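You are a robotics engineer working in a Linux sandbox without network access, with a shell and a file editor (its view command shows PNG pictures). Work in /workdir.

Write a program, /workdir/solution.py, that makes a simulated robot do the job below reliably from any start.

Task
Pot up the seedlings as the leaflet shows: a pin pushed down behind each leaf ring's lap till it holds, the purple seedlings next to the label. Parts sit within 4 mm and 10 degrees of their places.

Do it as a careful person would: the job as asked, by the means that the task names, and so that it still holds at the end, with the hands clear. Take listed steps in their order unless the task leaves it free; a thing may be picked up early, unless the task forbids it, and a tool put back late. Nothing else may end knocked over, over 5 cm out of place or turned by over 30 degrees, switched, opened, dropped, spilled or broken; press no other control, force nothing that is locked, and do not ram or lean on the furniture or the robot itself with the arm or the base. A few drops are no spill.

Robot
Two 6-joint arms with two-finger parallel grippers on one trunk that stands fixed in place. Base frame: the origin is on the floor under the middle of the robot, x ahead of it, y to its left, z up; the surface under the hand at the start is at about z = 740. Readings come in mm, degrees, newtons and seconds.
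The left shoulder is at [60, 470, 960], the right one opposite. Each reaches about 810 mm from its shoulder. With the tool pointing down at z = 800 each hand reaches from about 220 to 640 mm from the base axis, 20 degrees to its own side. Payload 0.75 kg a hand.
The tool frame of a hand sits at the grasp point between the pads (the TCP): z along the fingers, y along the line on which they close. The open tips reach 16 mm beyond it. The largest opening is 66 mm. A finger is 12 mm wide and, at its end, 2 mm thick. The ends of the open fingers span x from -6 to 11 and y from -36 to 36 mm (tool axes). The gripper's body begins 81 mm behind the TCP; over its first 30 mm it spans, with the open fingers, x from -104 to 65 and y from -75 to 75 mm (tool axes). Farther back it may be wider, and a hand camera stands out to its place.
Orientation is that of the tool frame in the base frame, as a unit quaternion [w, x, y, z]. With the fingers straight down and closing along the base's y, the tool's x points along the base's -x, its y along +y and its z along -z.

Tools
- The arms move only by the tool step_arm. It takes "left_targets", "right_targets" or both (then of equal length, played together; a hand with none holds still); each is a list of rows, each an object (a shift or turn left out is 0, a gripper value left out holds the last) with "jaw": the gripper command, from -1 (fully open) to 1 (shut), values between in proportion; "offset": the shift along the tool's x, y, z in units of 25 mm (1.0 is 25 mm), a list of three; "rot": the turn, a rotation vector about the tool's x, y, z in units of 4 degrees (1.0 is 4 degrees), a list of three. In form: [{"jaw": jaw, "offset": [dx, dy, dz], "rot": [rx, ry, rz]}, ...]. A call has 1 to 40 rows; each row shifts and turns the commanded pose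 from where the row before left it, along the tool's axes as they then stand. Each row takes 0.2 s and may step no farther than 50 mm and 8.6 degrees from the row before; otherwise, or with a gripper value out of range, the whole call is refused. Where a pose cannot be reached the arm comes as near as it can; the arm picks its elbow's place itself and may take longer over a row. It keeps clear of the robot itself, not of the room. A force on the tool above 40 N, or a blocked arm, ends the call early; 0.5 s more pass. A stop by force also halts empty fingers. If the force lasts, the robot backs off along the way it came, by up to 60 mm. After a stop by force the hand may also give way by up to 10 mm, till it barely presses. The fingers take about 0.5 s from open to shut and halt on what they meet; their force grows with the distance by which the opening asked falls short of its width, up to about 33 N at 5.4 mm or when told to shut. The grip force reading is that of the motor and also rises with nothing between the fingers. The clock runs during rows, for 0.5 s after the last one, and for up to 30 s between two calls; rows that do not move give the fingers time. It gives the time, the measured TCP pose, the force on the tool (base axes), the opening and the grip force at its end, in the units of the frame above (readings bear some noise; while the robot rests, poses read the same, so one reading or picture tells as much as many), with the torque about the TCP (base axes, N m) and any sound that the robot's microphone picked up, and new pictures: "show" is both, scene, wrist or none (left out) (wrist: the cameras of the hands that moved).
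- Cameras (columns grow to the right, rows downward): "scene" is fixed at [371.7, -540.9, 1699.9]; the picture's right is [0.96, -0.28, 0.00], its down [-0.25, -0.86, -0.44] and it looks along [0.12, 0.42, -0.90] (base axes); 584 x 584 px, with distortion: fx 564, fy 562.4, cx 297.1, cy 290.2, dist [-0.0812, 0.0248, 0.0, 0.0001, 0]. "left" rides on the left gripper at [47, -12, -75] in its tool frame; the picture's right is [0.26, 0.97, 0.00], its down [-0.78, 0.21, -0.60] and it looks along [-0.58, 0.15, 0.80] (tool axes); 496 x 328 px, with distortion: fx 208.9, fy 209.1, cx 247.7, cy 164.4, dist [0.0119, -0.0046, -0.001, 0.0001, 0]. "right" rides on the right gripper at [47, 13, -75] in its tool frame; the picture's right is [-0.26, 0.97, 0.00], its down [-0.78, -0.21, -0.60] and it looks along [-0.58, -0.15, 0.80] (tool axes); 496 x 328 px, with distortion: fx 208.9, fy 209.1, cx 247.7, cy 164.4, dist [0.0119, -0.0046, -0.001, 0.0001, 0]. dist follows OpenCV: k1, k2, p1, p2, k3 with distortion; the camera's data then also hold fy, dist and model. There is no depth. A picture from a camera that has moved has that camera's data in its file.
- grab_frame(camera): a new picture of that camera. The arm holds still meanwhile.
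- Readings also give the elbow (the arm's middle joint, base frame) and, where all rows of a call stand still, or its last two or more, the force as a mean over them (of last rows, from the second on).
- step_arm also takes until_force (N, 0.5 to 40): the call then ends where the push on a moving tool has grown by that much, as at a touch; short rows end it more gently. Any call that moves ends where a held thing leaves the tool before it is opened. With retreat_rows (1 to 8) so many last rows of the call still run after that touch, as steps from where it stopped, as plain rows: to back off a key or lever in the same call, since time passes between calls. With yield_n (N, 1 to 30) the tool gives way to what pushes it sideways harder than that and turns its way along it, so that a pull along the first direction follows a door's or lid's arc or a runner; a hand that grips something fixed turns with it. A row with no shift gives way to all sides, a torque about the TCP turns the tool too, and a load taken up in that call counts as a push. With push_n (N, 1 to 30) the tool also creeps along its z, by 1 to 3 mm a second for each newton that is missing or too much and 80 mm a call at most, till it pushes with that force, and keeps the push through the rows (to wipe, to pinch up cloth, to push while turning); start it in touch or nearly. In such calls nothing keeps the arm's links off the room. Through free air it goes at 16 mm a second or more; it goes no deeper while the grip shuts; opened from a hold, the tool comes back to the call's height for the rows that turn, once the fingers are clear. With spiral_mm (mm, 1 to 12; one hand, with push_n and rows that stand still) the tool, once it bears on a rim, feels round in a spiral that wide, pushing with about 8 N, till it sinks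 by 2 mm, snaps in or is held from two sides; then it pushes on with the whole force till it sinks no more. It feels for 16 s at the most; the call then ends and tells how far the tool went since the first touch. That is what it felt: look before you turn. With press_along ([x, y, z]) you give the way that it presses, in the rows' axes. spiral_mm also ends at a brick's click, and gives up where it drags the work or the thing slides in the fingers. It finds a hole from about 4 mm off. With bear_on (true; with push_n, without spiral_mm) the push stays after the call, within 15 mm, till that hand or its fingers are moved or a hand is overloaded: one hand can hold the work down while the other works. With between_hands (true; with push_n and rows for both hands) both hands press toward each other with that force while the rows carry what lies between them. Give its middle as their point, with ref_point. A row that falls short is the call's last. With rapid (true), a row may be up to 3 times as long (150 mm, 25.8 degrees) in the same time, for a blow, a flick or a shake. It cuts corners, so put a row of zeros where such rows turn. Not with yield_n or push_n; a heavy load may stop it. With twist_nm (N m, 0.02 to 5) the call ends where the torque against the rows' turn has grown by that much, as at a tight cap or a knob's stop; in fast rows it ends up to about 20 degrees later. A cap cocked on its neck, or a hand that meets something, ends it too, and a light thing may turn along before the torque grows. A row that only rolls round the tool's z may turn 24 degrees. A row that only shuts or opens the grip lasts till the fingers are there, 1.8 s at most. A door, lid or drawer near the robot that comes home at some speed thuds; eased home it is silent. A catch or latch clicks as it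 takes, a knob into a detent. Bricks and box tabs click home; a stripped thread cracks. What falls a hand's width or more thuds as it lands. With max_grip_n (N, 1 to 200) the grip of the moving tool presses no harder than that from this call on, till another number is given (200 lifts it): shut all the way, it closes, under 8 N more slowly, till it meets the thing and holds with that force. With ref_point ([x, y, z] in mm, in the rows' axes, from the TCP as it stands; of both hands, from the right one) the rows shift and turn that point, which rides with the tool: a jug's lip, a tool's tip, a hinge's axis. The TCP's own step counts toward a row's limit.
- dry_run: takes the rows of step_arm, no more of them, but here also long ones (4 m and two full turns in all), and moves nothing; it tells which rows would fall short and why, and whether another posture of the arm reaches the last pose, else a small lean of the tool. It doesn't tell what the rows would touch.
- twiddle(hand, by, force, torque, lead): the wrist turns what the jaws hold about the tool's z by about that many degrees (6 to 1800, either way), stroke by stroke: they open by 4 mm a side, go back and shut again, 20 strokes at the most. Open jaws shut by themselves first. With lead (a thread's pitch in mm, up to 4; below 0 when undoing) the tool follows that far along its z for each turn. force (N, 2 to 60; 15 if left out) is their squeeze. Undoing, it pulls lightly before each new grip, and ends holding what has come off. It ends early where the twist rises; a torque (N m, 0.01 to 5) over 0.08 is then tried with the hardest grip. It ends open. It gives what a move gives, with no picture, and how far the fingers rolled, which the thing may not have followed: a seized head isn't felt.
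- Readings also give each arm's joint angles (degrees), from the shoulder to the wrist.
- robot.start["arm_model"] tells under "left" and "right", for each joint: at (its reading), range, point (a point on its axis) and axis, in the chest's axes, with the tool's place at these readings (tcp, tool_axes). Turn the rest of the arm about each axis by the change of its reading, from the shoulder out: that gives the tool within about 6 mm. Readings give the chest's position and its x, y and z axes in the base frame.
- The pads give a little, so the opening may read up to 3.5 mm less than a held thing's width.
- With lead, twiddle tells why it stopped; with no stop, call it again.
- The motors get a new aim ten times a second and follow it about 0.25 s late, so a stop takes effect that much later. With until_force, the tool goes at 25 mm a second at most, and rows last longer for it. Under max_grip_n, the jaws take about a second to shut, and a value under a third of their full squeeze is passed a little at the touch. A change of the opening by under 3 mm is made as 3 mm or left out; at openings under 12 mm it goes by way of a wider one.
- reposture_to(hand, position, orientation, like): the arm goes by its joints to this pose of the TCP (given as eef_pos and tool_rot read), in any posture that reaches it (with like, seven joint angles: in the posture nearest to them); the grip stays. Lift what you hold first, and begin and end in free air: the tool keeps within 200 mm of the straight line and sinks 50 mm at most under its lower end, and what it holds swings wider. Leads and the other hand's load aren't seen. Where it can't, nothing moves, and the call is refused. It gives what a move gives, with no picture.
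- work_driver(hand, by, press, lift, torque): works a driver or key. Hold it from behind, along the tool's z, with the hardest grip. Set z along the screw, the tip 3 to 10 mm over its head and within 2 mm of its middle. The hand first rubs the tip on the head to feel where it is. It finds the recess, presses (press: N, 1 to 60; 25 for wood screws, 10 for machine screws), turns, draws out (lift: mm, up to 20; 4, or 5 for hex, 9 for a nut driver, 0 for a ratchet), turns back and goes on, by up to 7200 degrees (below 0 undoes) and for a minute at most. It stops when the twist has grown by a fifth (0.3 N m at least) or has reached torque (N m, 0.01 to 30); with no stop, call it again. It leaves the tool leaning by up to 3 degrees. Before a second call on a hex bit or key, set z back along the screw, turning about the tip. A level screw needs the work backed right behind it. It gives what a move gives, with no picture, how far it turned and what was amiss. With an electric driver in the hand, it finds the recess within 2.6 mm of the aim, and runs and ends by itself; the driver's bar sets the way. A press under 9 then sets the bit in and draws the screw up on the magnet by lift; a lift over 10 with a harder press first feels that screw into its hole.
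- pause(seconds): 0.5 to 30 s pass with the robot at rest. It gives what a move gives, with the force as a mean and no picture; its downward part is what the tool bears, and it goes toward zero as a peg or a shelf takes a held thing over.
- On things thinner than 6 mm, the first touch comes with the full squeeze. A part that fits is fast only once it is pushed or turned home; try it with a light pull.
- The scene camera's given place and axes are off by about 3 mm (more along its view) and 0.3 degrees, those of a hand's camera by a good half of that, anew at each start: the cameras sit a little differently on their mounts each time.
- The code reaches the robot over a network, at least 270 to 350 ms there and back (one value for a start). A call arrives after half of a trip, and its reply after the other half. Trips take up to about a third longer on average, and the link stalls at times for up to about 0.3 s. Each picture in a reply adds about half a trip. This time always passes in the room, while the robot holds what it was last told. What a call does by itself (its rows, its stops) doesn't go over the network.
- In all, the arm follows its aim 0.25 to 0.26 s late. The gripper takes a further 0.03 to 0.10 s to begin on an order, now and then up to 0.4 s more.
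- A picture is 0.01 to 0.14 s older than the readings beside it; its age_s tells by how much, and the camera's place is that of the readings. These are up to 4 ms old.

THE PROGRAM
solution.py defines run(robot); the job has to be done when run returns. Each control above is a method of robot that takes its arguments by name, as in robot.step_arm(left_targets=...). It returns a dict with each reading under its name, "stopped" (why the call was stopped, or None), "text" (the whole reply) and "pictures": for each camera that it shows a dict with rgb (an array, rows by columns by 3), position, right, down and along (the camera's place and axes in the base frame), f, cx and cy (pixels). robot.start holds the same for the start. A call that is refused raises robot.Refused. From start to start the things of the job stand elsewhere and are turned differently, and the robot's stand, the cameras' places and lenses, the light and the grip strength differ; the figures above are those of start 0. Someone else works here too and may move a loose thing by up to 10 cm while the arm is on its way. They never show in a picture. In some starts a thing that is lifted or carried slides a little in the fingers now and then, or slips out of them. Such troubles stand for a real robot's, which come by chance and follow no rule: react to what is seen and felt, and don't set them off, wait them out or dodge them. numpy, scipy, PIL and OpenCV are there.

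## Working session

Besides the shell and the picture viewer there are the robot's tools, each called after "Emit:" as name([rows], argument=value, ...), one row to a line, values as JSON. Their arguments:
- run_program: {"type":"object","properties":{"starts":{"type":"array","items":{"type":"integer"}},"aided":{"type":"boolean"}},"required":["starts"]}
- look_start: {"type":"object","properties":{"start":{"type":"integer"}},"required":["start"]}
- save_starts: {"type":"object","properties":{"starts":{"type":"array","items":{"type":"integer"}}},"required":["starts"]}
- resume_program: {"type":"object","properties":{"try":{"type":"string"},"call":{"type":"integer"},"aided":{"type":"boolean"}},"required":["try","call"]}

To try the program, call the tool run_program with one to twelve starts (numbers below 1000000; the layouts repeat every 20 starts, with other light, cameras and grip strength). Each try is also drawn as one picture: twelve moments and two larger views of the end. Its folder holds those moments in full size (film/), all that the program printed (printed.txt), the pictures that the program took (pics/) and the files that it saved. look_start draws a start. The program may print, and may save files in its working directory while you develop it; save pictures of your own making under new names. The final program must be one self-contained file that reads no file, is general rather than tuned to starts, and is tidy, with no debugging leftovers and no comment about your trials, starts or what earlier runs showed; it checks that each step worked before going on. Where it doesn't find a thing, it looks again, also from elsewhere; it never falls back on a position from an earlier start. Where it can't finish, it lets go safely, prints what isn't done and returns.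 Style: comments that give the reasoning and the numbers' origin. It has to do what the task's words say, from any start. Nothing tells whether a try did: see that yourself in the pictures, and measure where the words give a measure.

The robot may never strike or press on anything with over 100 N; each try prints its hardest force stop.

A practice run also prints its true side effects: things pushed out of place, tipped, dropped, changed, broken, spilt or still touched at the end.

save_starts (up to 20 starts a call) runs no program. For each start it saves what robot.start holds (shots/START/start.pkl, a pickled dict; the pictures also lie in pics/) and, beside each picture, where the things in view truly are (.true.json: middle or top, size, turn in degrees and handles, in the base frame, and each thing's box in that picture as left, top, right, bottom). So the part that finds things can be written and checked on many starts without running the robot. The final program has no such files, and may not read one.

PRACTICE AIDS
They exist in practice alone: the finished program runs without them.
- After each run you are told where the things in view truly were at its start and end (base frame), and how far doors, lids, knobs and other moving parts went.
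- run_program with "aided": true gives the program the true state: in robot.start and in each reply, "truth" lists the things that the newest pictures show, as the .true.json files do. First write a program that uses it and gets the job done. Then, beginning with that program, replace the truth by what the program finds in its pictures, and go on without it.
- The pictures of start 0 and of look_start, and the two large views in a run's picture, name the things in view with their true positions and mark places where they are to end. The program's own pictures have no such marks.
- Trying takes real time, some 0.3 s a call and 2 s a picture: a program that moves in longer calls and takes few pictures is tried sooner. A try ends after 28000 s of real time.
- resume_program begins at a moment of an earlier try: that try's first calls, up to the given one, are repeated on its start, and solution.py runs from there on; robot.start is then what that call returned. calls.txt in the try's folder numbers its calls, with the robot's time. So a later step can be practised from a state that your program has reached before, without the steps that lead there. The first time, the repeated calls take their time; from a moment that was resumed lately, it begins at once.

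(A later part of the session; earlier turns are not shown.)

```bash
cd /workdir && cat src/s9_steps.py
```

```text
    # -- finding, taking and carrying parts --

    def note(self, parts):
        """Remember parts that a picture shows outside their seats."""
        for part in parts:
            if all(apart(part.place, self.on_tray(other).place) > 25 for other in self.seated.values() if other.is_like(part)):
                self.forget(part.place)
                self.loose.append(part)

    def forget(self, place):
        self.loose = [part for part in self.loose if apart(part.place, place) > 20]

    def search(self, view, wanted, centre, half):
        """Note the parts of one kind round a place, on the boards or on the mat."""
        found = wanted.search(view, centre, half)
        self.note(part.put(at(part.place, TABLE + part.HEIGHT), part.axes) if self.mat.room(part.place[None])[0] > 0
                  and not self.over_tray(part.place) else part for part in found)

    def find(self, arm, wanted):
        """A loose part like the wanted one. The table is looked over from its board or from where one was lost."""
        board = self.mat.middle + [-30, 310 * np.sign(arm.shoulder[1]), 0]  # a board lies on each side of the mat
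        first = board if arm.lost_at is None else arm.lost_at
        spots = [first] + [board + [x, y, 0] for x in (-60, 60) for y in np.arange(-400, 401, 100)]
        for spot in sorted(spots, key=lambda spot: min(apart(spot, board), apart(spot, first))):
            parts = [part for part in self.loose if part.is_like(wanted)]
            if parts and spot is not arm.lost_at:
                return min(parts, key=lambda part: apart(part.place, first))
            spot = at(spot, BOARD + wanted.HEIGHT)
            if apart(spot, arm.shoulder) < 720:
                self.search(look_at(arm, spot, 0, 5, 935), wanted, spot, 170)
        raise Trouble(f"no {wanted.NAME} is seen")

    def see_board(self, arm):
        """Find the pins' board. The hand faces the mat, so that the row of pins runs across the picture."""
        for dx, dy in sorted(itertools.product((0, -70, 70), (0, -50, 50, 100)), key=np.linalg.norm):
            spot = self.mat.middle + [dx - 30, dy + 215, 0]
            fit = search_board(look_at(arm, spot, -85 - arm.facing(spot), 10, 960), spot)
            if fit:
                return fit.values
        raise Trouble("the pins' board is not seen")

    def take_pin(self, arm, goal):
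        """Pins are too thin to be told from afar, so the hand goes from holder to holder."""
        for _ in HOLDERS:
            if self.board_pose is None:
                self.board_pose = self.see_board(arm)
            holder = placed(HOLDERS[self.holder % len(HOLDERS)], self.board_pose)
            try:
                return self.take(arm, Pin(at(holder, self.board + Pin.HEIGHT), np.eye(3)), goal)
            except Trouble:
                self.board_pose, self.holder = None, self.holder + 1  # perhaps the board has been moved
        raise Trouble("no pin is found")

    def take(self, arm, part, *goals):
        """Grip a part so that the arm can take it to the goals."""
        arm.opening, arm.lost_at = part.OPENING, part.place
        for _ in range(5):
            part = part.upright(arm.facing(part.place) - 185 - part.yaw if isinstance(part, Pin) else 0)
            held = plan_grip(arm, part, *goals)
            view = arm.travel(*part.raised(part.LOOK).hand_pose(held), CLEAR, look=True)
            seen = part.locate(view)
            if not seen:
                self.forget(arm.lost_at)
                if not isinstance(part, Pin):
                    self.search(view, part, part.place, 130)
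                raise Trouble(f"the {part.NAME} is no longer where it was")
            shift, twist, _ = seen.off(part)
            part = seen.upright(0 if seen.sure else 60)  # a lap that isn't seen may be behind a finger
            if seen.sure and shift < 5 and twist < 8:
                break
        else:
            raise Trouble(f"the {part.NAME} is not seen clearly")
        place, axes = part.hand_pose(held)
        arm.move(place + (part.LOOK - 20) * UP, axes)
        arm.bring(held.place, part.place, axes, 1.2)
        arm.jaws(*part.GRIP, rows=7)
        if arm.width < SHUT:
            self.let_go(arm, part)
            raise Trouble(f"the fingers have missed the {part.NAME}")
        arm.held, arm.source = part.within(arm.tool), part
        self.forget(arm.lost_at)

    def carry(self, arm, goal, height):
        """Take the held part to a pose, and see how it now lies in the hand. Returns the picture."""
        if arm.slack(*goal.hand_pose(arm.held)) < -5:
            self.put_back(arm)
            raise Trouble(f"the {goal.NAME} can't be taken to its place as it is held")
        view = arm.travel(*goal.hand_pose(arm.held), height, look=True)
        for shift in 0 * UP, 25 * UP, 12 * arm.axes[:, 1]:  # against another background it may show better
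            view = arm.move(arm.place + shift, look=True) if shift.any() else view
            part = arm.width > SHUT and arm.held.carried(view.tool).locate(view, gripped=True)
            if part:
                arm.held, arm.lost_at = part.within(view.tool), None
                break
        else:
            # The opening tells whether a part is still there, but for a ring, which is not gripped tight.
            if arm.width < SHUT or isinstance(goal, Ring):
                arm.held = None
                raise Trouble(f"the {goal.NAME} is no longer in the hand")
            if not isinstance(goal, Seedling):  # its ring forgives a few millimetres
                raise Trouble(f"the {goal.NAME} is not seen clearly in the hand")
        arm.held.carried(view.tool).hide(view)
        return view

    def hover(self, arm, seat):
        """Carry the held part close above its seat, until both it and the tray are seen to stay put. Returns the picture."""
        (high, low), height = arm.held.HOVERS, arm.held.CARRY
        above, from_afar = high, np.inf
        for _ in range(8):
            view = self.carry(arm, self.on_tray(seat).raised(above), height)
            moved = self.track_tray(view)
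            if moved is None and from_afar > 3:  # too little of it shows from here
                from_afar, moved = self.see_tray(arm), np.inf
            if above == low and (moved or 0) < 3:
                return view
            above, height = (high, arm.held.CARRY) if (moved or 0) > 10 else (low, 0)
        raise Trouble("the tray does not stay put")

    def lower(self, arm, goal, entry, end, within=0.7):
        """Line the held part's foot up over its goal at one height, and lower it to another."""
        foot, axes = arm.held.foot, goal.hand_pose(arm.held)[1]
        arm.bring(foot, at(goal.foot, entry), axes, within, step=4.0)
        arm.move(arm.place - (arm.point(foot)[2] - end) * UP, step=3.0, free=False)

    def let_go(self, arm, part):
        """Open the hand and lift it clear. Returns the picture from above."""
        arm.held = None
        arm.jaws(part.OPENING, rows=3)
        view = arm.move(arm.place + (part.LOOK + 5) * UP, look=True)
        arm.opening = OPEN
        return view

    def put_back(self, arm):
        """Set the held part down where it came from."""
        part = arm.source
        arm.travel(*part.raised(30).hand_pose(arm.held), part.CARRY)
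        self.lower(arm, part, part.foot[2] + 26, part.foot[2] + 1)
        self.let_go(arm, part)
        self.note([part])

    def check(self, arm, seat, socket, view=None, leeway=1.0):
        """Record a part that is seen to sit within the task's 4 mm and 10 degrees, less what the fit may err."""
        part = None
        self.seated.pop((seat.NAME, socket), None)
        for twist in 0, -30, 30:
            if twist or not view:
                view = look_at(arm, self.on_tray(seat).place, twist, 5, seat.place[2] + 90)
                self.track_tray(view, seat)
            goal = self.on_tray(seat)
            part = goal.locate(view) or part
            shift, twist, tilt = part.off(goal) if part else (np.inf, 0, 0)
            if max(shift / 3.2, twist / 7, tilt / 6) < leeway and part.sure:
                self.seated[seat.NAME, socket] = self.in_tray(part)
                return
        arm.lost_at = goal.place
        if not part:  # it may lie across its seat, so no other part can go there
            raise Stuck(f"the {seat.NAME} is not seen in its place")
        self.note([part])
        raise Trouble(f"the {seat.NAME} sits {shift:.1f} mm and {max(twist, tilt):.0f} degrees off")

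    # -- steps 2 to 6. Each may be begun anew, also with its part in the hand. --

    def seat_ring(self, socket):
        arm, seat = self.left, ring_seat(socket)
        if not arm.held:
            self.take(arm, self.find(arm, seat), self.on_tray(seat))
            if self.mat.room(arm.source.place[None])[0] == 0:
                # The arm's readings are a little off that far from the tray, and a pin's height can't be seen.
                self.board += (arm.source.foot[2] - self.board) / 2
        self.hover(arm, seat)
        goal, foot = self.on_tray(seat), arm.held.foot
        arm.bring(foot, at(goal.place, COLLAR + 3), goal.hand_pose(arm.held)[1], step=4.0)
        arm.trim(foot, at(goal.place, COLLAR - 4), 1.2)
        # The light grip gives way if the ring catches on the collar, and then it must not be let go.
        ring = arm.held.carried(arm.tool).fit_held(arm.look())
        if ring and (max(ring.off(goal)[1:]) > 6 or ring.foot[2] > COLLAR):
            raise Trouble("the ring has caught on its collar's edge")
        self.check(arm, seat, socket, self.let_go(arm, seat))

    def see_ring(self, view, ring):
        """The ring under the pin, or None. The pin hides the lap, so the ring's turn is taken as it was."""
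        view.arm.held.carried(view.tool).hide(view)
        seen = ring.fit(view, (3, 3, 2, 1, 1), lap_known=True)
        return seen and seen.put(seen.place, about_z(ring.yaw - seen.yaw) @ seen.axes)

    def seat_pin(self, socket):
        arm, (high, low) = self.left, Pin.HOVERS
        seat = Pin(Ring.POCKET + (Pin.HEIGHT - Pin.DEPTH) * UP, np.eye(3))  # in the ring's frame
        ring = self.on_tray(self.seated["ring", socket])
        grip = None
        if not arm.held:
            self.take_pin(arm, seat.carried(ring))
            grip = arm.tool
        # First the pin is held beside the lap, where neither hides the other.
        view = self.carry(arm, seat.moved([0, -7, high, 0, 0, 0]).carried(ring).upright(), Pin.CARRY)
        if grip:  # now it is known where its point stood, in case it has to be put back
            arm.source = arm.held.carried(grip)
        ring = ring.fit(view, (3, 3, 2, 1, 1), lap_known=True)
        if not ring or not ring.sure:
            self.see_tray(arm)
            self.check(arm, ring_seat(socket), socket)
            raise Trouble("the ring's lap is not seen")
        pin, tip = seat.carried(ring).upright(), arm.held.foot
        ring = self.see_ring(arm.move(*pin.raised(low).hand_pose(arm.held), step=8, look=True), ring) or ring
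        # Pushed onto the leaf's edge, the pin would throw the ring over. So it is first eased in and looked at.
        if not arm.press(tip, ring.point(Ring.POCKET) - 4 * UP, 3, careful=True):
            raise Trouble("the pin has met the leaf's edge")
        ring = self.see_ring(arm.look(), ring)
        if not ring or ring.tilt > 8 or apart(ring.point(Ring.POCKET), arm.point(tip)) > 2.5:
            raise Trouble("the pin has missed the gap behind the lap")
        # The loose ring turns with the pin, which is therefore pushed down where the lap ought to be.
        home = ring.upright(self.tray[2] - ring.yaw).point(Ring.POCKET) - (Pin.DEPTH + 4.5) * UP
        arm.press(tip, home, 26)
        if not arm.snapped:
            raise Trouble("the pin does not snap in")
        arm.trim(tip, home, 0.8, np.inf, 2)
        self.seated["pin", socket], self.holder = seat.carried(ring_seat(socket)), self.holder + 1
        self.check(arm, ring_seat(socket), socket, self.let_go(arm, seat))

    def relay_place(self, seedling, seat):
        """A free place on the mat where the right hand can leave a seedling for the left one, both most upright."""
        spots = self.mat.places(21)  # the plug's foot needs 14 mm, the open hand 70 from whatever is tall
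        spots = spots[~self.over_tray(spots, 23)]
        others = [part.place for part in self.loose if apart(part.place, seedling.place) > 20]
        for other in *placed(np.r_[SOCKETS, [SLOT]], self.tray), *others:
            spots = spots[np.linalg.norm((spots - other)[:, :2], axis=1) > 75]
        far = np.maximum(*(np.linalg.norm((spots - arm.shoulder)[:, :2], axis=1) for arm in (self.left, self.right)))
        for lean, yaw in itertools.product(range(0, 31, 4), range(0, 360, 20) if len(spots) else ()):
            place = seedling.put(at(spots[far.argmin()], TABLE + seedling.HEIGHT), about_z(self.tray[2] + yaw))
            if any(holds(self.left, (place, self.on_tray(seat)), lean)) and any(holds(self.right, (place, seedling), lean)):
                return place
        raise Trouble("there is no room on the mat to pass the seedling on")

    def relay(self, seat):
        """The seedlings are out of the left arm's reach, and the rings out of the right one's."""
        arm = self.right
        park(self.left)
        seedling = arm.source if arm.held else self.find(arm, seat)
        place = self.relay_place(seedling.upright(), seat)
        if not arm.held:
            self.take(arm, seedling, place)
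        self.carry(arm, place.raised(30), Seedling.CARRY)
        self.lower(arm, place, TABLE + 6, TABLE, 2.0)
        seedling = place.locate(self.let_go(arm, place))
        park(arm)
        if not seedling:
            arm.lost_at = place.place
            raise Trouble("the seedling is not seen where it was set down")
        self.note([seedling])
        return seedling

    def seat_seedling(self, socket):
        arm, seat = self.left, seedling_seat(socket)
        if not arm.held:
            near = [part for part in self.loose if part.is_like(seat) and apart(part.place, arm.shoulder) < 615]
            self.take(arm, near[0] if near else self.relay(seat), self.on_tray(seat))
        self.hover(arm, seat)
        # The fingers stay above the ring, and the plug drops the last few millimetres.
        self.lower(arm, self.on_tray(seat), SEAT + Ring.HEIGHT + 3, SEAT + 7)
        self.check(arm, seat, socket, self.let_go(arm, seat))

    def seat_label(self, socket):
        arm = self.right
        seat = self.in_tray(self.on_tray(Label(SLOT + 62 * UP, np.eye(3))).seen_from(arm.shoulder))
        if not arm.held:
            park(self.left)
            self.see_tray(arm)
            self.take(arm, self.find(arm, seat).seen_from(arm.shoulder), self.on_tray(seat))
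        # The slot's funnel forgives 2 mm, so the slot itself is measured, in one picture with the label's point.
        view = self.hover(arm, seat)
        closer = fit_slot(view, self.tray)
        self.tray = self.tray if closer is None else closer
        goal, tip = self.on_tray(seat), arm.held.foot
        arm.move(*goal.raised(SLOT[2] + 6 - goal.foot[2]).hand_pose(arm.held), step=4.0)
        # It goes in without force, and from 4 N on it would slide out of the fingers.
        if not arm.press(tip, at(goal.foot, SLOT[2] - 7), 2, careful=True):
            raise Trouble("the label has met the slot's edge")
        arm.press(tip, goal.foot, 2)
        self.check(arm, seat, socket, self.let_go(arm, seat))

    def inspect(self):
        """A last look at the seedlings, which the hand may have brushed when it came with the next part."""
        park(self.right)
        self.see_tray(self.left)
        for socket in range(6):
            self.check(self.left, seedling_seat(socket), socket, leeway=1.4)

    def undone(self):
        """What is still to do, in the leaflet's order."""
        return [("tray", 0)] * (not self.ready) + [
            (name, socket) for name, count in (("ring", 6), ("pin", 6), ("seedling", 6), ("label", 1))
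            for socket in range(count) if (name, socket) not in self.seated]

    def work(self):
        """Do the first step that isn't done, until none is left or one has failed six times."""
        failures = collections.Counter()
        while True:
            name, socket = (self.undone() + [("last look", 0)])[0]
            try:
                for arm in self.left, self.right:
                    if arm.held and arm.held.NAME != name:
                        self.put_back(arm)
                if not self.undone():
                    return self.inspect()
                getattr(self, "seat_" + name)(socket)
            except Trouble as trouble:
                print(f"{name} {socket + 1}: {trouble}")
                failures[name, socket] += 1
                if failures[name, socket] > 5 or isinstance(trouble, Stuck):
                    raise

    def leave(self, arm):
        """Set down what the hand still holds, and take the hand away."""
        if arm.held:
            self.put_back(arm)
        park(arm)


def run(robot):
    job = Job(robot)
    try:
        for arm in job.left, job.right:
            arm.reposture(arm.shoulder + [250, 0, 10], DOWN)
        job.work()
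    except (Trouble, robot.Refused) as trouble:
        print(f"Giving up: {trouble}")
    for arm in job.left, job.right:
        try:
            job.leave(arm)
        except (Trouble, robot.Refused) as trouble:
            print(f"The {arm.side} hand is not clear: {trouble}")
    undone = ", ".join(f"{name} {socket + 1}" for name, socket in job.undone())
    print(f"Not done: {undone}" if undone else "All six seedlings are potted up, and the label is in.")
```

```bash
cd /workdir && cat src/s1_base.py src/s2_arm.py
```

```text
import collections
import copy
import itertools
import re

import cv2
import numpy as np
from scipy import ndimage
from scipy.optimize import least_squares

# ---------------------------------------------------------------------------
# Small geometry helpers. Lengths are in mm and angles in degrees throughout.
# ---------------------------------------------------------------------------
UP = np.array([0.0, 0.0, 1.0])
DOWN = np.diag([-1.0, 1.0, -1.0])  # fingers straight down, camera on the robot's side


class Trouble(Exception):
    """A step did not work out; the text says what was seen or felt."""


class Stuck(Trouble):
    """Trouble that another try would only make worse."""


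def turn(vector):
    """Rotation matrix of a rotation vector."""
    return cv2.Rodrigues(np.radians(np.asarray(vector, float)))[0]


def turn_of(matrix):
    """Rotation vector of a rotation matrix."""
    return np.degrees(cv2.Rodrigues(np.ascontiguousarray(matrix))[0].ravel())


def about_z(angle):
    return turn([0, 0, angle])


def about_y(angle):
    return turn([0, angle, 0])


def wrap(angle, period=360.0):
    return (angle + period / 2) % period - period / 2


def unit(v):
    return v / (np.linalg.norm(v, axis=-1, keepdims=True) + 1e-12)


def bearing(v):
    return np.degrees(np.arctan2(v[1], v[0]))


def heading(angle):
    return about_z(angle)[:, 0]


def at(xy, z):
    return np.array([xy[0], xy[1], z], float)


def apart(a, b):
    """Distance as seen from above."""
    return float(np.hypot(a[0] - b[0], a[1] - b[1]))


def tilt_of(axis):
    return float(np.degrees(np.arccos(np.clip(unit(axis)[2], -1, 1))))


def attitude(yaw, lean=0.0):
    """Tool axes with level jaws, facing `yaw`, the tips leaning that way by `lean`."""
    return about_z(yaw) @ about_y(-lean) @ DOWN


def placed(points, pose):
    """Points of a thing's own frame in the base frame; pose is (x, y, yaw)."""
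    return np.asarray(points, float) @ about_z(pose[2]).T + at(pose, 0)


def line(a, b, count):
    """Points on a line, without its ends (corners blur in a picture)."""
    return np.linspace(np.asarray(a, float), np.asarray(b, float), count + 2)[1:-1]


def circle(centre, radius, count=48):
    a = np.linspace(0, 2 * np.pi, count, endpoint=False)
    return np.asarray(centre, float) + radius * np.c_[np.cos(a), np.sin(a), 0 * a]


def arc(centre, radius, middle, half, count):
    a = np.radians(middle + np.linspace(-half, half, count))
    return np.asarray(centre, float) + radius * np.c_[np.cos(a), np.sin(a), 0 * a]


class Body:
    """Where a thing is: the origin and axes of its own frame, in the base frame."""

    def __init__(self, place, axes):
        self.place, self.axes = np.asarray(place, float), axes

    def put(self, place, axes):
        """The same thing somewhere else."""
        other = copy.copy(self)
        other.place, other.axes = np.asarray(place, float), axes
        return other

    def point(self, points):
        return self.place + np.asarray(points, float) @ self.axes.T

    def local(self, points):
        return (np.asarray(points, float) - self.place) @ self.axes

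    def moved(self, values):
        """Shifted by three values and turned about its origin by three more."""
        return self.put(self.place + values[:3], turn([values[3], values[4], 0]) @ about_z(values[5]) @ self.axes)

    def raised(self, by):
        return self.put(self.place + by * UP, self.axes)

    def upright(self, twist=0.0):
        return self.put(self.place, about_z(self.yaw + twist))

    def within(self, frame):
        """The same body in the frame of another one."""
        return self.put(frame.local(self.place), frame.axes.T @ self.axes)

    def carried(self, frame):
        """A body that is given in the frame of another one, in the base frame."""
        return self.put(frame.point(self.place), frame.axes @ self.axes)

    def hand_pose(self, held):
        """Where the hand is when the thing that it holds as `held` is here."""
        axes = self.axes @ held.axes.T
        return self.place - axes @ held.place, axes

    @property
    def yaw(self):
        return bearing(self.axes[:, 0])

    @property
    def tilt(self):
        return tilt_of(self.axes[:, 2])


# ---------------------------------------------------------------------------
# The arms
# ---------------------------------------------------------------------------
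OPEN = 66.0  # largest opening
SHUT = 0.5  # a smaller reading means empty fingers; on a pin it is 1.2
TIP = np.array([4.0, 0.0, 15.0])  # middle of the fingers' ends in the tool frame

# Friction holds each joint (base, shoulder, elbow, forearm, wrist, roll) anywhere in a band
# about its command, and the arm's weight shifts that band. These are the leads of the command
# that keep a joint going backward and forward, as small test steps show them with the hand
# 500 mm out. They are refined from the readings while the arm works.
LEADS = np.array([[-0.27, -1.90, -1.00, -0.15, -0.17, -0.35], [0.23, -0.29, -0.20, 0.15, 0.07, 0.15]])
SMALLEST_STEP = np.array([0.04, 0.04, 0.08, 0.04, 0.03, 0.1])  # under 0.5 mm at the tool
STIFFNESS = 2400.0  # of shoulder and elbow, in N mm per degree, as measured against the tray
EASY_REACH = 580.0  # of the wrist from the shoulder, with the elbow still bent by 30 degrees


def eased(rows):
    """Shares of a way for each row, slower at both ends."""
    t = np.linspace(0, 1, int(1.2 * rows) + 2)[1:]
    return t - np.sin(2 * np.pi * t) / (4 * np.pi)


class Arm:
    """One arm: kinematics, moves that make up for the joints' friction, pictures.

    Poses given to and returned by its methods are true ones: the motors' readings
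    corrected by `error` (an offset for each joint and a shift), which `calibrate`
    finds from pictures of the tray.
    """

    def __init__(self, robot, side):
        self.robot, self.side = robot, side
        model = robot.start["arm_model"][side]
        points = np.array(model["point"])
        self.shoulder = points[1] + robot.start["chest position"]
        self.upper = np.linalg.norm(points[3] - points[1])
        self.fore = np.linalg.norm(points[5] - points[3])
        self.hand = np.linalg.norm(model["tcp"] - points[5])
        self.error = np.zeros(9)
        self.leads, self.doubt = LEADS.copy(), np.full(6, 0.1)
        self.opening, self.snapped, self.astray = OPEN, False, True
        self.held = self.source = None  # the part in the hand: in the tool frame, and where it came from
        self.lost_at = None  # where a part may have been left behind
        self.read(robot.start)
        self.command = self.joints.copy()
        picture, (place, axes) = robot.start["pictures"][side], self.forward(self.joints)
        self.mount_axes = axes.T @ camera_axes(picture)
        self.mount = axes.T @ (picture["position"] - place)

    # -- kinematics: a base turn, two links and a wrist whose three axes meet --

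    def forward(self, q):
        a, b = np.radians([q[1], q[1] + q[2]])
        out = self.upper * np.sin(a) + self.fore * np.sin(b)
        high = self.upper * np.cos(a) + self.fore * np.cos(b)
        axes = about_z(q[0]) @ about_y(q[1] + q[2]) @ about_z(q[3]) @ about_y(q[4]) @ about_z(q[5])
        return self.shoulder + out * heading(q[0]) + high * UP + self.hand * axes[:, 2], axes

    def inverse(self, place, axes):
        wrist = place - self.hand * axes[:, 2] - self.shoulder
        cosine = (wrist @ wrist - self.upper ** 2 - self.fore ** 2) / (2 * self.upper * self.fore)
        bend = np.arccos(np.clip(cosine, -1, 1))
        lift = np.arctan2(np.hypot(*wrist[:2]), wrist[2]) - np.arctan2(
            self.fore * np.sin(bend), self.upper + self.fore * np.cos(bend))
        m = (about_z(bearing(wrist)) @ about_y(np.degrees(lift + bend))).T @ axes
        return np.r_[bearing(wrist), np.degrees([
            lift, bend, np.arctan2(m[1, 2], m[0, 2]), np.arccos(np.clip(m[2, 2], -1, 1)),
            np.arctan2(m[2, 1], -m[2, 0])])]

    def slack(self, place, axes):
        """Degrees left before the arm is too stretched, folded or twisted to work well.

        The shoulder ends at 81 degrees from upright and the roll at 175; a straight
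        elbow or wrist is singular.
        """
        q = self.joints_for(place, axes)
        return min(77 - q[1], (q[2] - 34) / 2, 150 - q[2], (q[4] - 18) / 2, 118 - q[4],
                   (75 - abs(q[3])) / 2, (165 - abs(q[5])) / 2)

    # -- readings --

    def read(self, reply):
        self.reply = reply
        w, *v = unit(np.array(reply[self.side + "_tool_rot"]))
        axes = turn(unit(np.array(v)) * 2 * np.degrees(np.arctan2(np.linalg.norm(v), w)))
        self.joints = self.inverse(np.array(reply[self.side + "_eef_pos"]), axes)
        self.width = reply[self.side + "_width"]
        self.force = np.array(reply[self.side + "_force"], float)
        self.snapped |= "snap" in reply["text"]

    def pose_at(self, joints, error=None):
        error = self.error if error is None else error
        place, axes = self.forward(joints + error[:6])
        return place + error[6:], axes

    def joints_for(self, place, axes):
        return self.inverse(place - self.error[6:], axes) - self.error[:6]

    @property
    def place(self):
        return self.pose_at(self.joints)[0]

    @property
    def axes(self):
        return self.pose_at(self.joints)[1]

    @property
    def tool(self):
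        return Body(*self.pose_at(self.joints))

    def point(self, in_tool):
        return self.tool.point(in_tool)

    # -- moving --

    def rows_for(self, commands):
        """Rows of step_arm for joint commands, and for each row the number of commands before it."""
        rows, done, (place, axes) = [], [], self.forward(self.command)
        jaw = float(np.clip(1 - 2 * self.opening / OPEN, -1, 1))
        for index, q in enumerate(commands):
            next_place, next_axes = self.forward(q)
            shift, spin = next_place - place, turn_of(axes.T @ next_axes)
            parts = int(max(np.linalg.norm(shift) / 48, np.linalg.norm(spin) / 8.3)) + 1
            for _ in range(parts):
                rows.append({"jaw": jaw, "offset": (axes.T @ shift / parts / 25).round(6).tolist(),
                             "rot": (spin / parts / 4).round(6).tolist()})
                done.append(index)
                axes = axes @ turn(spin / parts)
            place, axes = next_place, next_axes
        return rows, done

    def send(self, commands, look=False, **options):
        """Play joint commands. Returns the picture at their end, if asked for."""
        while len(commands):
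            rows, done = self.rows_for(commands)
            count = len(commands) if len(rows) <= 40 else done[40]
            shown = {"show": "wrist"} if look and count == len(commands) else {}
            targets = [row for row, index in zip(rows, done) if index < count]
            self.read(self.robot.step_arm(**{self.side + "_targets": targets}, **shown, **options))
            self.command, stopped = np.array(commands[count - 1], float), self.reply["stopped"]
            if stopped or "out of reach" in self.reply["text"]:
                # The rest of the rows was dropped, and the arm is now told to stay where it is.
                self.command = self.joints + np.minimum(self.lead(self.joints, 1), 0)  # it has sagged since
                self.doubt, self.astray = self.doubt + 0.1, True
                if "left the tool" not in (stopped or ""):
                    raise Trouble(f"the {self.side} arm stopped: {stopped or 'out of reach'}")
                # A light grip on something soft sets this stop off, too. So the place is noted,
                # the move goes on, and the next picture tells whether the thing is gone.
                self.lost_at = self.place
                row = re.search(r"row (\d+)", stopped)
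                count = min(done[int(row.group(1)) - 1] if row else count, len(commands) - 1)
            commands = commands[count:]
        return View(self) if look else None

    def lead(self, q, way):
        """How far the command must lie ahead of joints that go one way (-1, 1) or are to rest (0)."""
        place, axes = self.forward(q)
        load = apart(place - 0.7 * self.hand * axes[:, 2], self.shoulder) / 500  # on the shoulder
        return (self.leads.mean(0) + way * (self.leads[1] - self.leads[0]) / 2) * [1, load, 1, 1, 1, 1]

    def follow(self, path, look=False, free=True):
        """Lead the joints along a path, and leave them in the middle of their bands, where they don't creep.

        Unless the hand may bear on something (`free` false), the lag that is left at the
        end teaches where the bands lie.
        """
        commands, start, last, way = [], self.joints, self.joints, np.zeros(6)
        for q in path:
            moves = np.abs(q - last) > SMALLEST_STEP
            way, last = np.where(moves, np.sign(q - last), way), np.where(moves, q, last)
            commands.append(last + self.lead(last, way))
        view = self.send(commands + commands[-1:] * 2 + [last + self.lead(last, 0)], look)
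        if free:
            # A Kalman filter on each band's place; a single move ends about 0.15 degrees off by chance.
            self.doubt += 0.001 + 0.0002 * np.abs(last - start).max()
            short = np.clip(last - self.joints, -1, 1)
            gain = self.doubt / (self.doubt + 0.15 ** 2) * ((way != 0) | (np.abs(short) > 0.2))
            self.doubt *= 1 - gain
            usual = LEADS[1] - LEADS[0]
            width = np.clip(self.leads[1] - self.leads[0] + 0.1 * way * np.clip(short, -0.2, 0.2), 0.6 * usual, 2 * usual)
            self.leads = self.leads.mean(0) + gain * short + np.outer([-0.5, 0.5], width)
        return view

    def reposture(self, place, axes):
        """Go to a pose in free air by the robot's own planner, after which the command is known exactly."""
        q = self.joints_for(place, axes)
        q = q + self.lead(q, 0)
        place, axes = self.forward(q)
        half_turn = np.radians(turn_of(axes)) / 2
        angle = np.linalg.norm(half_turn)
        try:
            self.read(self.robot.reposture_to(
                hand=self.side, position=place.tolist(), orientation=[np.cos(angle), *(np.sin(angle) * unit(half_turn))]))
        except self.robot.Refused:  # nothing has moved, and `follow` learns the lag in time
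            return
        self.command, self.leads = q, self.leads - self.leads.mean(0) + LEADS.mean(0)
        self.doubt, self.astray = self.doubt + 0.02, False

    def straight(self, start, end, step):
        """Joint angles along a straight line between two poses, at about `step` mm a row."""
        spin = turn_of(end[1] @ start[1].T)
        rows = max(np.linalg.norm(end[0] - start[0]) / step, np.linalg.norm(spin) / min(5.0, step / 2))
        return [self.joints_for(start[0] + s * (end[0] - start[0]), turn(s * spin) @ start[1]) for s in eased(rows)]

    def move(self, place, axes=None, step=15.0, look=False, free=True):
        end = place, self.axes if axes is None else axes
        return self.follow(self.straight((self.place, self.axes), end, step), look, free)

    def within_reach(self, place, axes):
        """The place, drawn toward the shoulder as far as the arm needs it."""
        back = unit(at(self.shoulder - place, 0))
        return next((place + d * back for d in range(0, 300, 4) if self.joints_for(place + d * back, axes)[2] > 20), place)

    def travel(self, place, axes, height, look=False):
        """Up to `height`, across and down again.

        Across it goes joint by joint, which never winds the wrist past its stop and bows
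        upward, not downward.
        """
        stops = [(self.place, self.axes)]
        for p, a in stops[0], (place, axes):
            stops.append((self.within_reach(at(p, max(height, p[2])), a), a))
        if self.astray and height:  # after a stop the command is known only roughly
            self.move(*stops[1])
            self.reposture(*stops[1])
            stops[0] = stops[1]
        first, last = (self.joints_for(*stop) for stop in stops[1:])
        rows = max(np.linalg.norm(stops[2][0] - stops[1][0]) / 30, np.abs(last - first).max() / 6)
        return self.follow(self.straight(*stops[:2], 20) + [first + s * (last - first) for s in eased(rows)]
                           + self.straight(stops[2], (place, axes), 15), look)

    def lean_for(self, points, facing):
        """The least lean with which the tool reaches points near the table, facing that way."""
        offset = (np.asarray(points) - self.shoulder)[..., :2]
        along = offset @ heading(facing)[:2]
        room = along ** 2 - (offset ** 2).sum(-1) + EASY_REACH ** 2
        needed = np.where(room > 0, along - np.sqrt(np.abs(room)), np.inf)
        return np.degrees(np.arcsin(np.clip(needed / self.hand, 0, 1)))

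    def facing(self, point):
        return bearing(point - self.shoulder)

    def jacobian(self, in_tool):
        """Shift of a point of the tool per degree of each joint."""
        def where(q):
            place, axes = self.pose_at(q)
            return place + axes @ in_tool
        return np.array([(where(self.joints + d) - where(self.joints)) / 0.01 for d in np.eye(6) * 0.01]).T

    def nudge(self, shift, in_tool, look=False, free=True):
        """Shift a point of the tool by a millimetre or two.

        The big joints stick and slip in steps of 1 to 2 mm, the wrist's in steps of a
        third of that. So the wrist does all sideways work and the shoulder the height.
        """
        used, rows = ([1, 3, 4], 3) if shift[2] else ([3, 4], 2)
        change = np.zeros(6)
        change[used] = np.linalg.solve(self.jacobian(in_tool)[:rows, used], shift[:rows])
        return self.follow([self.joints + change], look, free)

    def trim(self, in_tool, target, within=0.7, height=2.0, tries=6):
        """Take out what friction has left of a move, going by the readings."""
        for _ in range(tries):
            miss = target - self.point(in_tool)
            miss[2] *= abs(miss[2]) > height
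            if np.linalg.norm(miss) < within or self.astray:
                break
            if np.linalg.norm(miss) < 6:
                self.nudge(miss, in_tool)
            else:
                self.move(self.place + miss, step=3.0)

    def bring(self, in_tool, target, axes, within=0.7, step=10.0):
        """Bring a point of the tool to a target."""
        self.move(target - axes @ in_tool, axes, step)
        self.trim(in_tool, target, within)

    def press(self, in_tool, target, most, careful=False):
        """Push a point of the tool down to a target, or until a snap is heard or it bears `most` newtons.

        Sending the tool deeper would not do: under load the shoulder lags behind and the wrist
        doesn't, which swings the tips out by half the lag. So the load is put on shoulder and
        elbow in small steps, and the wrist keeps the point over the target. If `careful`, the
        point is lined up by itself before each step. Returns whether it got down to the target.
        """
        load, self.snapped = 0.0, False
        for _ in range(50):
            if self.snapped or load > most or self.point(in_tool)[2] < target[2]:
                break
            # A step of 1.5 N is one of 2 mm in free air. The shoulder's arc leads inward, so it starts farther out.
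            arc = self.jacobian(in_tool)[:, 1]
            aim = target + arc / arc[2]
            if careful:
                self.trim(in_tool, aim, 0.7, np.inf, 3)
            self.bear(in_tool, aim, 1.5 + 1.2 * load)
            load = max((self.command - self.joints - self.lead(self.joints, 1))[1] / self.give(in_tool)[1], 0)
        for rest in np.arange(load - 6, 0, -6):
            self.bear(in_tool, target, rest)
        return self.point(in_tool)[2] < target[2]

    def give(self, in_tool):
        """Degrees by which shoulder and elbow yield to each newton from below."""
        return -np.degrees(self.jacobian(in_tool)[2]) * [0, 1, 1, 0, 0, 0] / STIFFNESS

    def bear(self, in_tool, target, load):
        """One step of `press`: the commands that hold a point over a target against a load."""
        miss, change = (target - self.point(in_tool))[:2], np.zeros(6)
        if np.linalg.norm(miss) > 0.7:
            change[3:5] = np.linalg.solve(self.jacobian(in_tool)[:2, 3:5], miss)
        way = np.r_[0, 1, 0, np.clip(change[3:5] / 0.1, -1, 1), 0]
        command = self.joints + change + self.lead(self.joints, way) + load * self.give(in_tool)
        self.send([(self.command + command) / 2, command])

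    def jaws(self, opening, force=200, rows=4, look=False):
        self.opening = opening
        return self.send([self.command] * rows, look, max_grip_n=force)

    def look(self):
        return self.send([self.command], look=True)
```

```bash
cd /workdir && cat src/s3_view.py src/s4_tray.py
```

```text
# ---------------------------------------------------------------------------
# Pictures, and fitting known outlines to them
# ---------------------------------------------------------------------------
# Outline of the finger on the tool's +y side when fully open, in the tool frame: a point
# on its back, the two corners of its end and a point on its inner edge.
FINGER = np.array([[12.1, 44.25, -5.0], [8.9, 33.1, 14.5], [-0.65, 32.5, 13.1], [-10.6, 35.3, -15.0]])
# Its root, generously, for masking it out of pictures.
FINGER_ROOT = np.array([[22.0, 80.0, -40.0], [-22.0, 34.0, -55.0], [22.0, 33.0, -45.0], [-22.0, 90.0, -55.0]])


def camera_axes(picture):
    u, _, vt = np.linalg.svd(np.c_[picture["right"], picture["down"], picture["along"]])
    return u @ vt


def sample(image, pixels):
    return ndimage.map_coordinates(image, [pixels[..., 1], pixels[..., 0]], order=1, mode="nearest")


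class View:
    """A hand camera's picture, with the pose of the hand that took it."""

    def __init__(self, arm):
        picture = arm.reply["pictures"][arm.side]
        self.arm, self.joints, self.width = arm, arm.joints, arm.width
        self.rgb = cv2.GaussianBlur(np.asarray(picture["rgb"], np.float32), (0, 0), 0.6)
        self.focal = np.array([picture["f"], picture["fy"]])
        self.centre = np.array([picture["cx"], picture["cy"]])
        self.distortion = np.array(picture["dist"], float)
        self.correct()
        # Measures in per cent of the brightness, so that exposure does not matter. Colour is
        # divided by the neighbourhood's brightness: a pixel's own would shift the edges.
        red, green, blue = np.moveaxis(self.rgb, 2, 0)
        grey = self.rgb.mean(2)
        self.around = around = (cv2.GaussianBlur(grey, (0, 0), 6) + 25) / 100
        self.light = grey / around
        self.greenness = cv2.GaussianBlur(green - red, (0, 0), 0.7) / around
        self.warmth = cv2.GaussianBlur(red - blue, (0, 0), 0.5) / around
        self.whole = np.zeros(self.light.shape, np.float32)
        self.whole[3:-3, 3:-3] = 1
        self.free = self.whole.copy()
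        for sign in (-1, 1):
            finger = (np.r_[FINGER, FINGER_ROOT] - [0, (OPEN - self.width) / 2, 0]) * [1, sign, 1]
            self.hide(self.tool.point(finger), 4)
        self.fingers = self.free == 0

    def correct(self):
        """Place the camera by what is now known of the arm."""
        self.tool = Body(*self.arm.pose_at(self.joints))
        self.eye, self.axes = self.tool.point(self.arm.mount), self.tool.axes @ self.arm.mount_axes

    def project(self, points):
        local = (np.asarray(points, float) - self.eye) @ self.axes
        flat = np.clip(local[..., :2] / np.maximum(local[..., 2:], 1.0), -20, 20)
        x, y = flat[..., 0], flat[..., 1]
        r = np.minimum(x * x + y * y, 3.0)  # the lens model holds inside the picture only
        k1, k2, p1, p2, k3 = self.distortion
        gain = 1 + r * (k1 + r * (k2 + r * k3))
        return np.stack([x * gain + 2 * p1 * x * y + p2 * (r + 2 * x * x),
                         y * gain + p1 * (r + 2 * y * y) + 2 * p2 * x * y], -1) * self.focal + self.centre

    def pixels_per_mm(self, point):
        return self.focal[0] / max((point - self.eye) @ self.axes[:, 2], 1.0)

    def read(self, image, points):
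        return sample(image, self.project(points))

    def ray(self, pixels):
        pixels = np.asarray(pixels, float)
        matrix = np.array([[self.focal[0], 0, self.centre[0]], [0, self.focal[1], self.centre[1]], [0, 0, 1]])
        flat = cv2.undistortPoints(pixels.reshape(-1, 1, 2), matrix, self.distortion)[:, 0]
        return unit(np.c_[flat, np.ones(len(flat))] @ self.axes.T).reshape(pixels.shape[:-1] + (3,))

    def on_level(self, pixels, z):
        ray = self.ray(pixels)
        return self.eye + ray * (z - self.eye[2]) / np.minimum(ray[..., 2:], -1e-3)

    def silhouette(self, points, margin=0):
        """Mask of the convex body that the points span."""
        mask = np.zeros(self.light.shape, np.uint8)
        hull = cv2.convexHull(np.round(self.project(points)).astype(np.int32))
        cv2.fillConvexPoly(mask, hull, 1)
        if margin:
            cv2.polylines(mask, [hull], True, 1, 2 * margin)
        return mask > 0

    def hide(self, points, margin=2):
        """Leave a body that is in the way out of all that is measured from now on."""
        self.free[self.silhouette(points, margin)] = 0

    def grey(self, image):
        """What a colour measure reads on grey in this light: the fingers are grey."""
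        return float(np.median(image[self.fingers]))

    def leaf(self):
        """1 where the picture has the warm green of leaves; the mat's green is bluish."""
        red, green, blue = np.moveaxis(self.balanced(), 2, 0)
        return ((green > 1.04 * red) & (green > 1.2 * blue) & (red > blue)).astype(np.float32)

    def wood(self):
        return ((self.warmth > self.grey(self.warmth) + 10) & (self.greenness < self.grey(self.greenness) - 3)).astype(np.float32)

    def tint(self, colour):
        """High where the picture has the colour of green leaves, purple leaves or the yellow label."""
        red, green, blue = np.moveaxis(self.balanced(), 2, 0)
        return {"green": np.minimum(green - red, red - blue), "purple": np.minimum(red, blue) - green,
                "yellow": np.minimum(red, green) - blue}[colour] / self.around

    def balanced(self):
        """The picture without the camera's colour cast."""
        cast = np.array([np.median(self.rgb[..., c][self.fingers] / self.rgb[self.fingers].mean(1).clip(1))
                         for c in range(3)])
        return self.rgb / cast

    def sees(self, points):
        return self.read(self.free, points) > 0.99

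    def plan(self, image, centre, z, half, cell):
        """An image as seen from straight above on the level z; rows run along x."""
        steps = np.arange(-half, half + cell / 2, cell)
        x, y = np.meshgrid(centre[0] + steps, centre[1] + steps, indexing="ij")
        grid = np.stack([x, y, np.full_like(x, z)], -1)
        pixels = self.project(grid).astype(np.float32)
        seen = cv2.remap(self.free, pixels, None, cv2.INTER_NEAREST, borderValue=0) > 0
        return cv2.remap(image, pixels, None, cv2.INTER_LINEAR), seen, grid


class Curve:
    """Points along an edge or line of a model, and what it looks like in a picture.

    kind "line": brighter than both sides; "rise" / "fall": the image rises / falls
    toward the right of the way that the points run in the picture. `least` is the contrast
    that counts, and `free` marks where nothing hides it, if not the view's own mask.
    """

    def __init__(self, points, image, kind, least, free=None):
        self.points, self.image, self.kind, self.least, self.free = points, image, kind, least, free

    def seen(self, view):
        return view.read(view.free if self.free is None else self.free, self.points) > 0.99

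    def response(self, pixels, normals):
        def across(offset):
            return sample(self.image, pixels + offset * normals)
        if self.kind == "line":
            return across(0) - (across(-1.6) + across(1.6)) / 2
        step = across(0.9) - across(-0.9)
        return step if self.kind == "rise" else -step

    def normals(self, view):
        pixels = view.project(self.points)
        return pixels, unit(np.gradient(pixels, axis=0))[:, ::-1] * [-1, 1]

    def search(self, view, reach):
        """For each point: the best match across the curve, the normal, seen?, matched?"""
        pixels, normals = self.normals(view)
        offsets = np.arange(-reach, reach + 0.01, 0.25)
        profile = self.response(pixels[:, None] + normals[:, None] * offsets[:, None], normals[:, None])
        best = profile.argmax(1)
        inner = np.clip(best, 1, len(offsets) - 2)
        a, b, c = (profile[np.arange(len(best)), inner + d] for d in (-1, 0, 1))
        found = pixels + normals * (offsets[inner] + 0.125 * np.clip((a - c) / (a - 2 * b + c - 1e-6), -2, 2))[:, None]
        seen = self.seen(view)
        matched = seen & (b > self.least) & (best == inner)
        return found, normals, seen, matched


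class Fit:
    """Parameters of a model that make its curves lie on the picture's edges.

    `model(values)` gives the curves. Each round looks for them a little less far around
    the present guess and solves by robust least squares; `spread` says how far each
    value may be expected to lie from its first guess. `share` is the part of the
    visible points that ended on an edge, `scatter` each value's standard error.
    """

    def __init__(self, view, model, guess, spread, reaches, start=None):
        guess, spread = np.array(guess, float), np.array(spread, float)
        values = guess if start is None else start
        self.tool = view.tool

        def project(v):
            points = np.concatenate([curve.points for curve in model(v)])
            return view.project(points)

        for reach in reaches:
            curves = model(values)
            found, normals, seen, matched = (np.concatenate(part) for part in zip(
                *(curve.search(view, reach) for curve in curves)))
            here = project(values)
            slopes = np.array([((project(values + d) - here) * normals).sum(1) / 0.02
                               for d in np.eye(len(values)) * 0.02]).T
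            miss, change = ((found - here) * normals).sum(1), np.zeros(len(values))
            # Neighbouring points err alike, so each counts as if good to 0.7 px only.
            scale = max(0.35, reach / 4)
            for _ in range(6):
                weights = matched / (1 + ((miss - slopes @ change) / scale) ** 2) / (2 * scale) ** 2
                normal = slopes.T @ (slopes * weights[:, None]) + np.diag(spread ** -2.0)
                change = np.linalg.solve(normal, slopes.T @ (weights * miss) + (guess - values) / spread ** 2)
            values = values + change
        self.values, self.curves = values, model(values)
        self.scatter = np.sqrt(np.diag(np.linalg.inv(normal)))
        self.miss = miss - slopes @ change
        self.hit, self.seen = matched & (np.abs(self.miss) < 0.8), seen
        self.share = self.hit.sum() / max(seen.sum(), 1)

    def share_of(self, first, last=None):
        """Hit and seen points of some of the curves."""
        ends = np.cumsum([0] + [len(curve.points) for curve in self.curves])
        part = slice(ends[first], ends[first + 1 if last is None else last])
        return self.hit[part].sum() / max(self.seen[part].sum(), 1), int(self.seen[part].sum())


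def shifted(curves, pivot, lift, tilt_x, tilt_y):
    """Curves of a model that is raised and tilted about a point."""
    axes = turn([tilt_x, tilt_y, 0])
    for curve in curves:
        curve.points = (curve.points - pivot) @ axes.T + pivot + lift * UP
    return curves


def peaks(score, count, gap):
    """Indices of the highest places of a map, at least `gap` cells apart."""
    score = np.nan_to_num(score, nan=-1e9)
    top = (score == ndimage.maximum_filter(score, gap)) & (score > -1e9)
    return sorted(zip(*np.nonzero(top)), key=lambda index: -score[index])[:count]


def local_mean(image, seen, kernel, least):
    """Mean of the seen cells under a kernel; NaN where under `least` of them are seen."""
    kernel, seen = kernel.astype(np.float32) / kernel.sum(), seen.astype(np.float32)
    total, part = (cv2.filter2D(a, -1, kernel, borderType=cv2.BORDER_CONSTANT) for a in (image * seen, seen))
    return np.where(part > least, total / np.maximum(part, 1e-6), np.nan)


def strength(view, curves, most=2):
    """How well curves lie on their edges as they stand, for choosing among first guesses."""
    return sum(np.clip(c.response(*c.normals(view)) / c.least, 0, most) @ c.seen(view) for c in curves)


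def calibrate_mount(arm, views):
    """Find where the camera really sits from the outline of the open fingers.

    It is off by a few millimetres, more than a pin allows. The fingers may be darker or
    brighter than the ground, but only they keep their colour from view to view.
    """
    view = views[0]
    change = np.hypot(np.std([v.warmth for v in views], 0), np.std([v.greenness for v in views], 0))

    def model(offset):
        return [Curve(view.tool.point(line(a, b, count) * [1, sign, 1] - offset), change,
                      "rise" if sign > 0 else "fall", 2.5, view.whole)
                for sign in (-1, 1) for a, b, count in zip(FINGER, FINGER[1:], (24, 8, 24))]

    guesses = itertools.product(np.arange(-5, 5.1), np.arange(-5, 5.1), np.arange(-7.5, 7.6, 2.5))
    guess = max(guesses, key=lambda offset: strength(view, model(np.array(offset))))
    fit = Fit(view, model, guess, [3, 3, 3], (3, 2.5, 2))
    if fit.share < 0.7:
        raise Trouble(f"the {arm.side} camera does not show the fingers clearly")
    arm.mount = arm.mount + fit.values
    for view in views:
        view.correct()
    return fit


# ---------------------------------------------------------------------------
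# The tray. Its frame: x along the rows, y from the front toward the label.
# The sizes of all things were measured in hand camera pictures.
# ---------------------------------------------------------------------------
TABLE = 740.0
BOARD = TABLE + 8  # top of both boards
PLATE = TABLE + 12  # top of the tray's plate, whose edge is 8 mm thick
COLLAR = PLATE + 10
SEAT = PLATE + 2  # what stands in a collar rests at this height
TRAY_HALF = np.array([115.0, 90.0])
SOCKETS = np.array([[x, y, 0.0] for y in (25, -45) for x in (70, 0, -70)])  # label's row first
SLOT = np.array([0.0, 75.0, TABLE + 34])
BOARD_HALF = np.array([150.0, 125.0])
HOLDERS = np.array([[x, -85.0, 0.0] for x in range(-110, 111, 44)])  # of the pins, in their board's frame


def corners(pose, half=TRAY_HALF):
    return placed([[*half * s, 0] for s in ((1, 1), (-1, 1), (-1, -1), (1, -1))], pose)


def plate_edges(view, outline, top):
    """The outline of a plate 8 mm thick: where its side shows, that is the side's lower edge."""
    for a, b in zip(outline, np.roll(outline, -1, 0)):
        yield line(a, b, 50) + UP * (top - 8 * (np.cross(b - a, view.eye - a)[2] < 0))


def rectangles(view, inside, outside, half, centre, z):
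    """Poses of the three best rectangles of a size, with one image high inside and another round them."""
    cell, yaws, scores = 5.0, np.arange(0, 180, 5), []
    x, y = np.meshgrid(*[np.arange(-42, 43) * cell] * 2, indexing="ij")
    (inside, seen, grid), (outside, _, _) = (view.plan(image, centre, z, 350, cell) for image in (inside, outside))
    for c, s, _ in map(heading, yaws):
        beyond = np.maximum(np.abs(c * x + s * y) - half[0], np.abs(c * y - s * x) - half[1])
        scores.append(local_mean(outside, seen, (beyond > 3) & (beyond < 22), 0.3) + local_mean(inside, seen, beyond < -3, 0.4))
    return [np.r_[grid[i, j, :2], yaws[k]] for k, i, j in peaks(np.array(scores), 3, 7)]


def tray_curves(view, values, marks):
    """The plate's outline on the green mat, the tops of the collars' dark walls, and further curves in its frame."""
    curves = [Curve(edge, view.greenness, "rise", 3) for edge in plate_edges(view, corners(values[:3]), PLATE)]
    for socket in placed(SOCKETS, values[:3]):
        near = bearing(view.eye - socket)
        curves.append(Curve(arc(at(socket, COLLAR - 0.3), 23.75, near, 70, 12), view.light, "fall", 4))
        curves.append(Curve(arc(at(socket, COLLAR - 2.5), 20.25, near + 180, 70, 12), view.light, "rise", 4))
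    curves += [Curve(placed(mark.points, values), mark.image, mark.kind, mark.least, mark.free) for mark in marks]
    return shifted(curves, at(values, PLATE), *values[3:])


def fit_tray(view, pose, rough=False, lift=0.0, marks=()):
    """Values: x, y, yaw, and how far the tray seems raised and tilted. None if it isn't there.

    `rough` allows for an arm that is not calibrated yet.
    """
    level = [15, 4, 4] if rough else [1.5, 0.4, 0.4]
    fit = Fit(view, lambda v: tray_curves(view, v, ())[:4], [*pose, 0, 0, 0], [15, 15, 5, *level],
              (20, 14, 8, 4) if rough else (10, 6, 4), np.array([*pose, lift, 0, 0]))
    fit = Fit(view, lambda v: tray_curves(view, v, marks), [*pose, 0, 0, 0], [30, 30, 10, *level], (5, 3, 2, 2), fit.values)
    (outline, outline_seen), (inner, inner_seen) = fit.share_of(0, 4), fit.share_of(4, len(fit.curves))
    good = outline > 0.5 and outline_seen > 15 and (inner > 0.5 or inner_seen < 10 and not rough)
    return fit if good and fit.scatter[:2].max() < 1.5 else None


def search_tray(view, rough=False):
    """Look all over a picture for a grey rectangle of the tray's size with green round it."""
    green, fits = np.clip(view.greenness - view.grey(view.greenness), -30, 30), []
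    for lift in (0, -25, 25) if rough else (0,):  # a camera that is tilted sees it too large or small
        for pose in rectangles(view, -np.abs(green), np.maximum(green, 0), TRAY_HALF, (470, 40), PLATE + lift):
            fits += [fit_tray(view, pose - [0, 0, flip], rough, lift) for flip in (0, 180)]
    return max(filter(None, fits), key=lambda fit: fit.hit.sum(), default=None)


def fit_slot(view, tray):
    """The tray's pose, shifted so that the slot lies on the dark slit in its funnel; None if that isn't seen."""
    def slit(shift):
        outline = corners(np.r_[placed(SLOT, tray)[:2] + shift, tray[2]], np.array([7.3, 1.4])) + (SLOT[2] - 2) * UP
        return [Curve(line(a, b, count), view.light, "rise", 8) for a, b, count in zip(outline, np.roll(outline, -1, 0), (10, 3) * 2)]

    guess = max(itertools.product(np.arange(-3, 3.1, 0.5), repeat=2), key=lambda shift: strength(view, slit(shift), 6))
    fit = Fit(view, slit, guess, [1, 1], (1.5, 1.5))
    return tray + np.r_[fit.values, 0] if fit.share > 0.6 and fit.hit.sum() > 12 else None


def search_board(view, centre):
    """The pins' board, from its edge along the pins and the two corners there, or None."""
    def outline(values):
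        _, near, along, far = plate_edges(view, corners(values, BOARD_HALF), BOARD)
        return [Curve(edge, view.warmth, "fall", 6) for edge in (along, near, far[:14])]  # a card stands on the rest

    fits = [Fit(view, outline, [x, y, wrap(yaw, 90)], [25, 25, 5], (24, 14, 8, 4, 3))
            for x, y, yaw in rectangles(view, view.wood(), -view.wood(), BOARD_HALF, centre, BOARD)]
    fits = [fit for fit in fits if all(share > 0.6 and seen > 12 for share, seen in map(fit.share_of, (0, 1)))]
    return max(fits, key=lambda fit: fit.hit.sum(), default=None)


def calibrate(arm, sightings):
    """Fit the joints' offsets to (view, fit) pairs of the resting tray. Returns its pose and each view's misfit."""
    measured = []  # the hand's pose in the tray's frame
    for view, fit in sightings:
        x, y, yaw, lift, tilt_x, tilt_y = fit.values
        axes = turn([tilt_x, tilt_y, 0]) @ about_z(yaw)
        measured.append((view.joints, axes.T @ (fit.tool.place - [x, y, PLATE + lift]), axes.T @ fit.tool.axes))
    first = sightings[-1][1].values[:3]

    def misses(v):
        error, pose = v[:9], v[9:]
        parts = []
        for joints, place, axes in measured:
            true_place, true_axes = arm.pose_at(joints, error)
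            parts += [(placed(place, pose) + PLATE * UP - true_place) / 0.6,
                      turn_of(about_z(pose[2]) @ axes @ true_axes.T) / 0.15]
        # As the robot's description says, the readings are some degrees off but only some
        # millimetres at the tips.
        parts += [error / [1.5, 0.5, 0.7, 4, 2, 3, 20, 20, 20],
                  (arm.pose_at(joints, error)[0] - arm.forward(joints)[0]) / 8,
                  (pose - first) / 100]
        return np.concatenate(parts)

    solution = least_squares(misses, np.r_[arm.error, first], loss="soft_l1", f_scale=1.5)
    arm.error = solution.x[:9]
    for view, _ in sightings:
        view.correct()
    return solution.x[9:], np.abs(solution.fun[:6 * len(measured)]).reshape(-1, 6).max(1)


class Mat:
    """Map of the mat as far as the boards leave it free. The tray is kept on it, and so on the table."""

    CELL = 3.0

    def __init__(self, views, tray):
        mat = wood = looks = 0
        for view in views:
            green, seen, self.grid = view.plan(view.greenness - view.grey(view.greenness), tray, TABLE, 330, self.CELL)
            warm = view.plan(view.warmth - view.grey(view.warmth), tray, TABLE, 330, self.CELL)[0]
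            mat = mat + (seen & (green > 12) & (warm < 0))  # leaves are a warmer green
            wood, looks = wood + (seen & (green < -5) & (warm > 15)), looks + seen
        mat, wood = (cv2.morphologyEx((votes > 0.45 * looks).astype(np.uint8), cv2.MORPH_OPEN, np.ones((size, size)))
                     for votes, size in ((mat, 3), (wood, 7)))
        # Only the green patches that reach up to the tray are mat; it goes on under the tray.
        labels = cv2.connectedComponents(mat)[1]
        beside = (np.abs((self.grid - at(tray, TABLE)) @ about_z(tray[2]))[..., :2] < TRAY_HALF + 25).all(-1)
        cells = cv2.findNonZero(np.isin(labels, labels[beside & (mat > 0)]).astype(np.uint8))
        if cells is None or len(cells) * self.CELL ** 2 < 30000:
            raise Trouble("the mat under the tray is not seen")
        free = cv2.fillConvexPoly(np.zeros_like(mat), cv2.convexHull(cells), 1) * (1 - wood)
        self.room_map = cv2.distanceTransform(free, cv2.DIST_L2, 5) * self.CELL
        self.middle = self.places(30).mean(0)

    def room(self, points):
        """How far points are from the mat's edge or a board."""
        return sample(self.room_map, (np.asarray(points)[..., :2] - self.grid[0, 0, :2])[..., ::-1] / self.CELL)

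    def places(self, least):
        return self.grid[self.room_map >= least]
```

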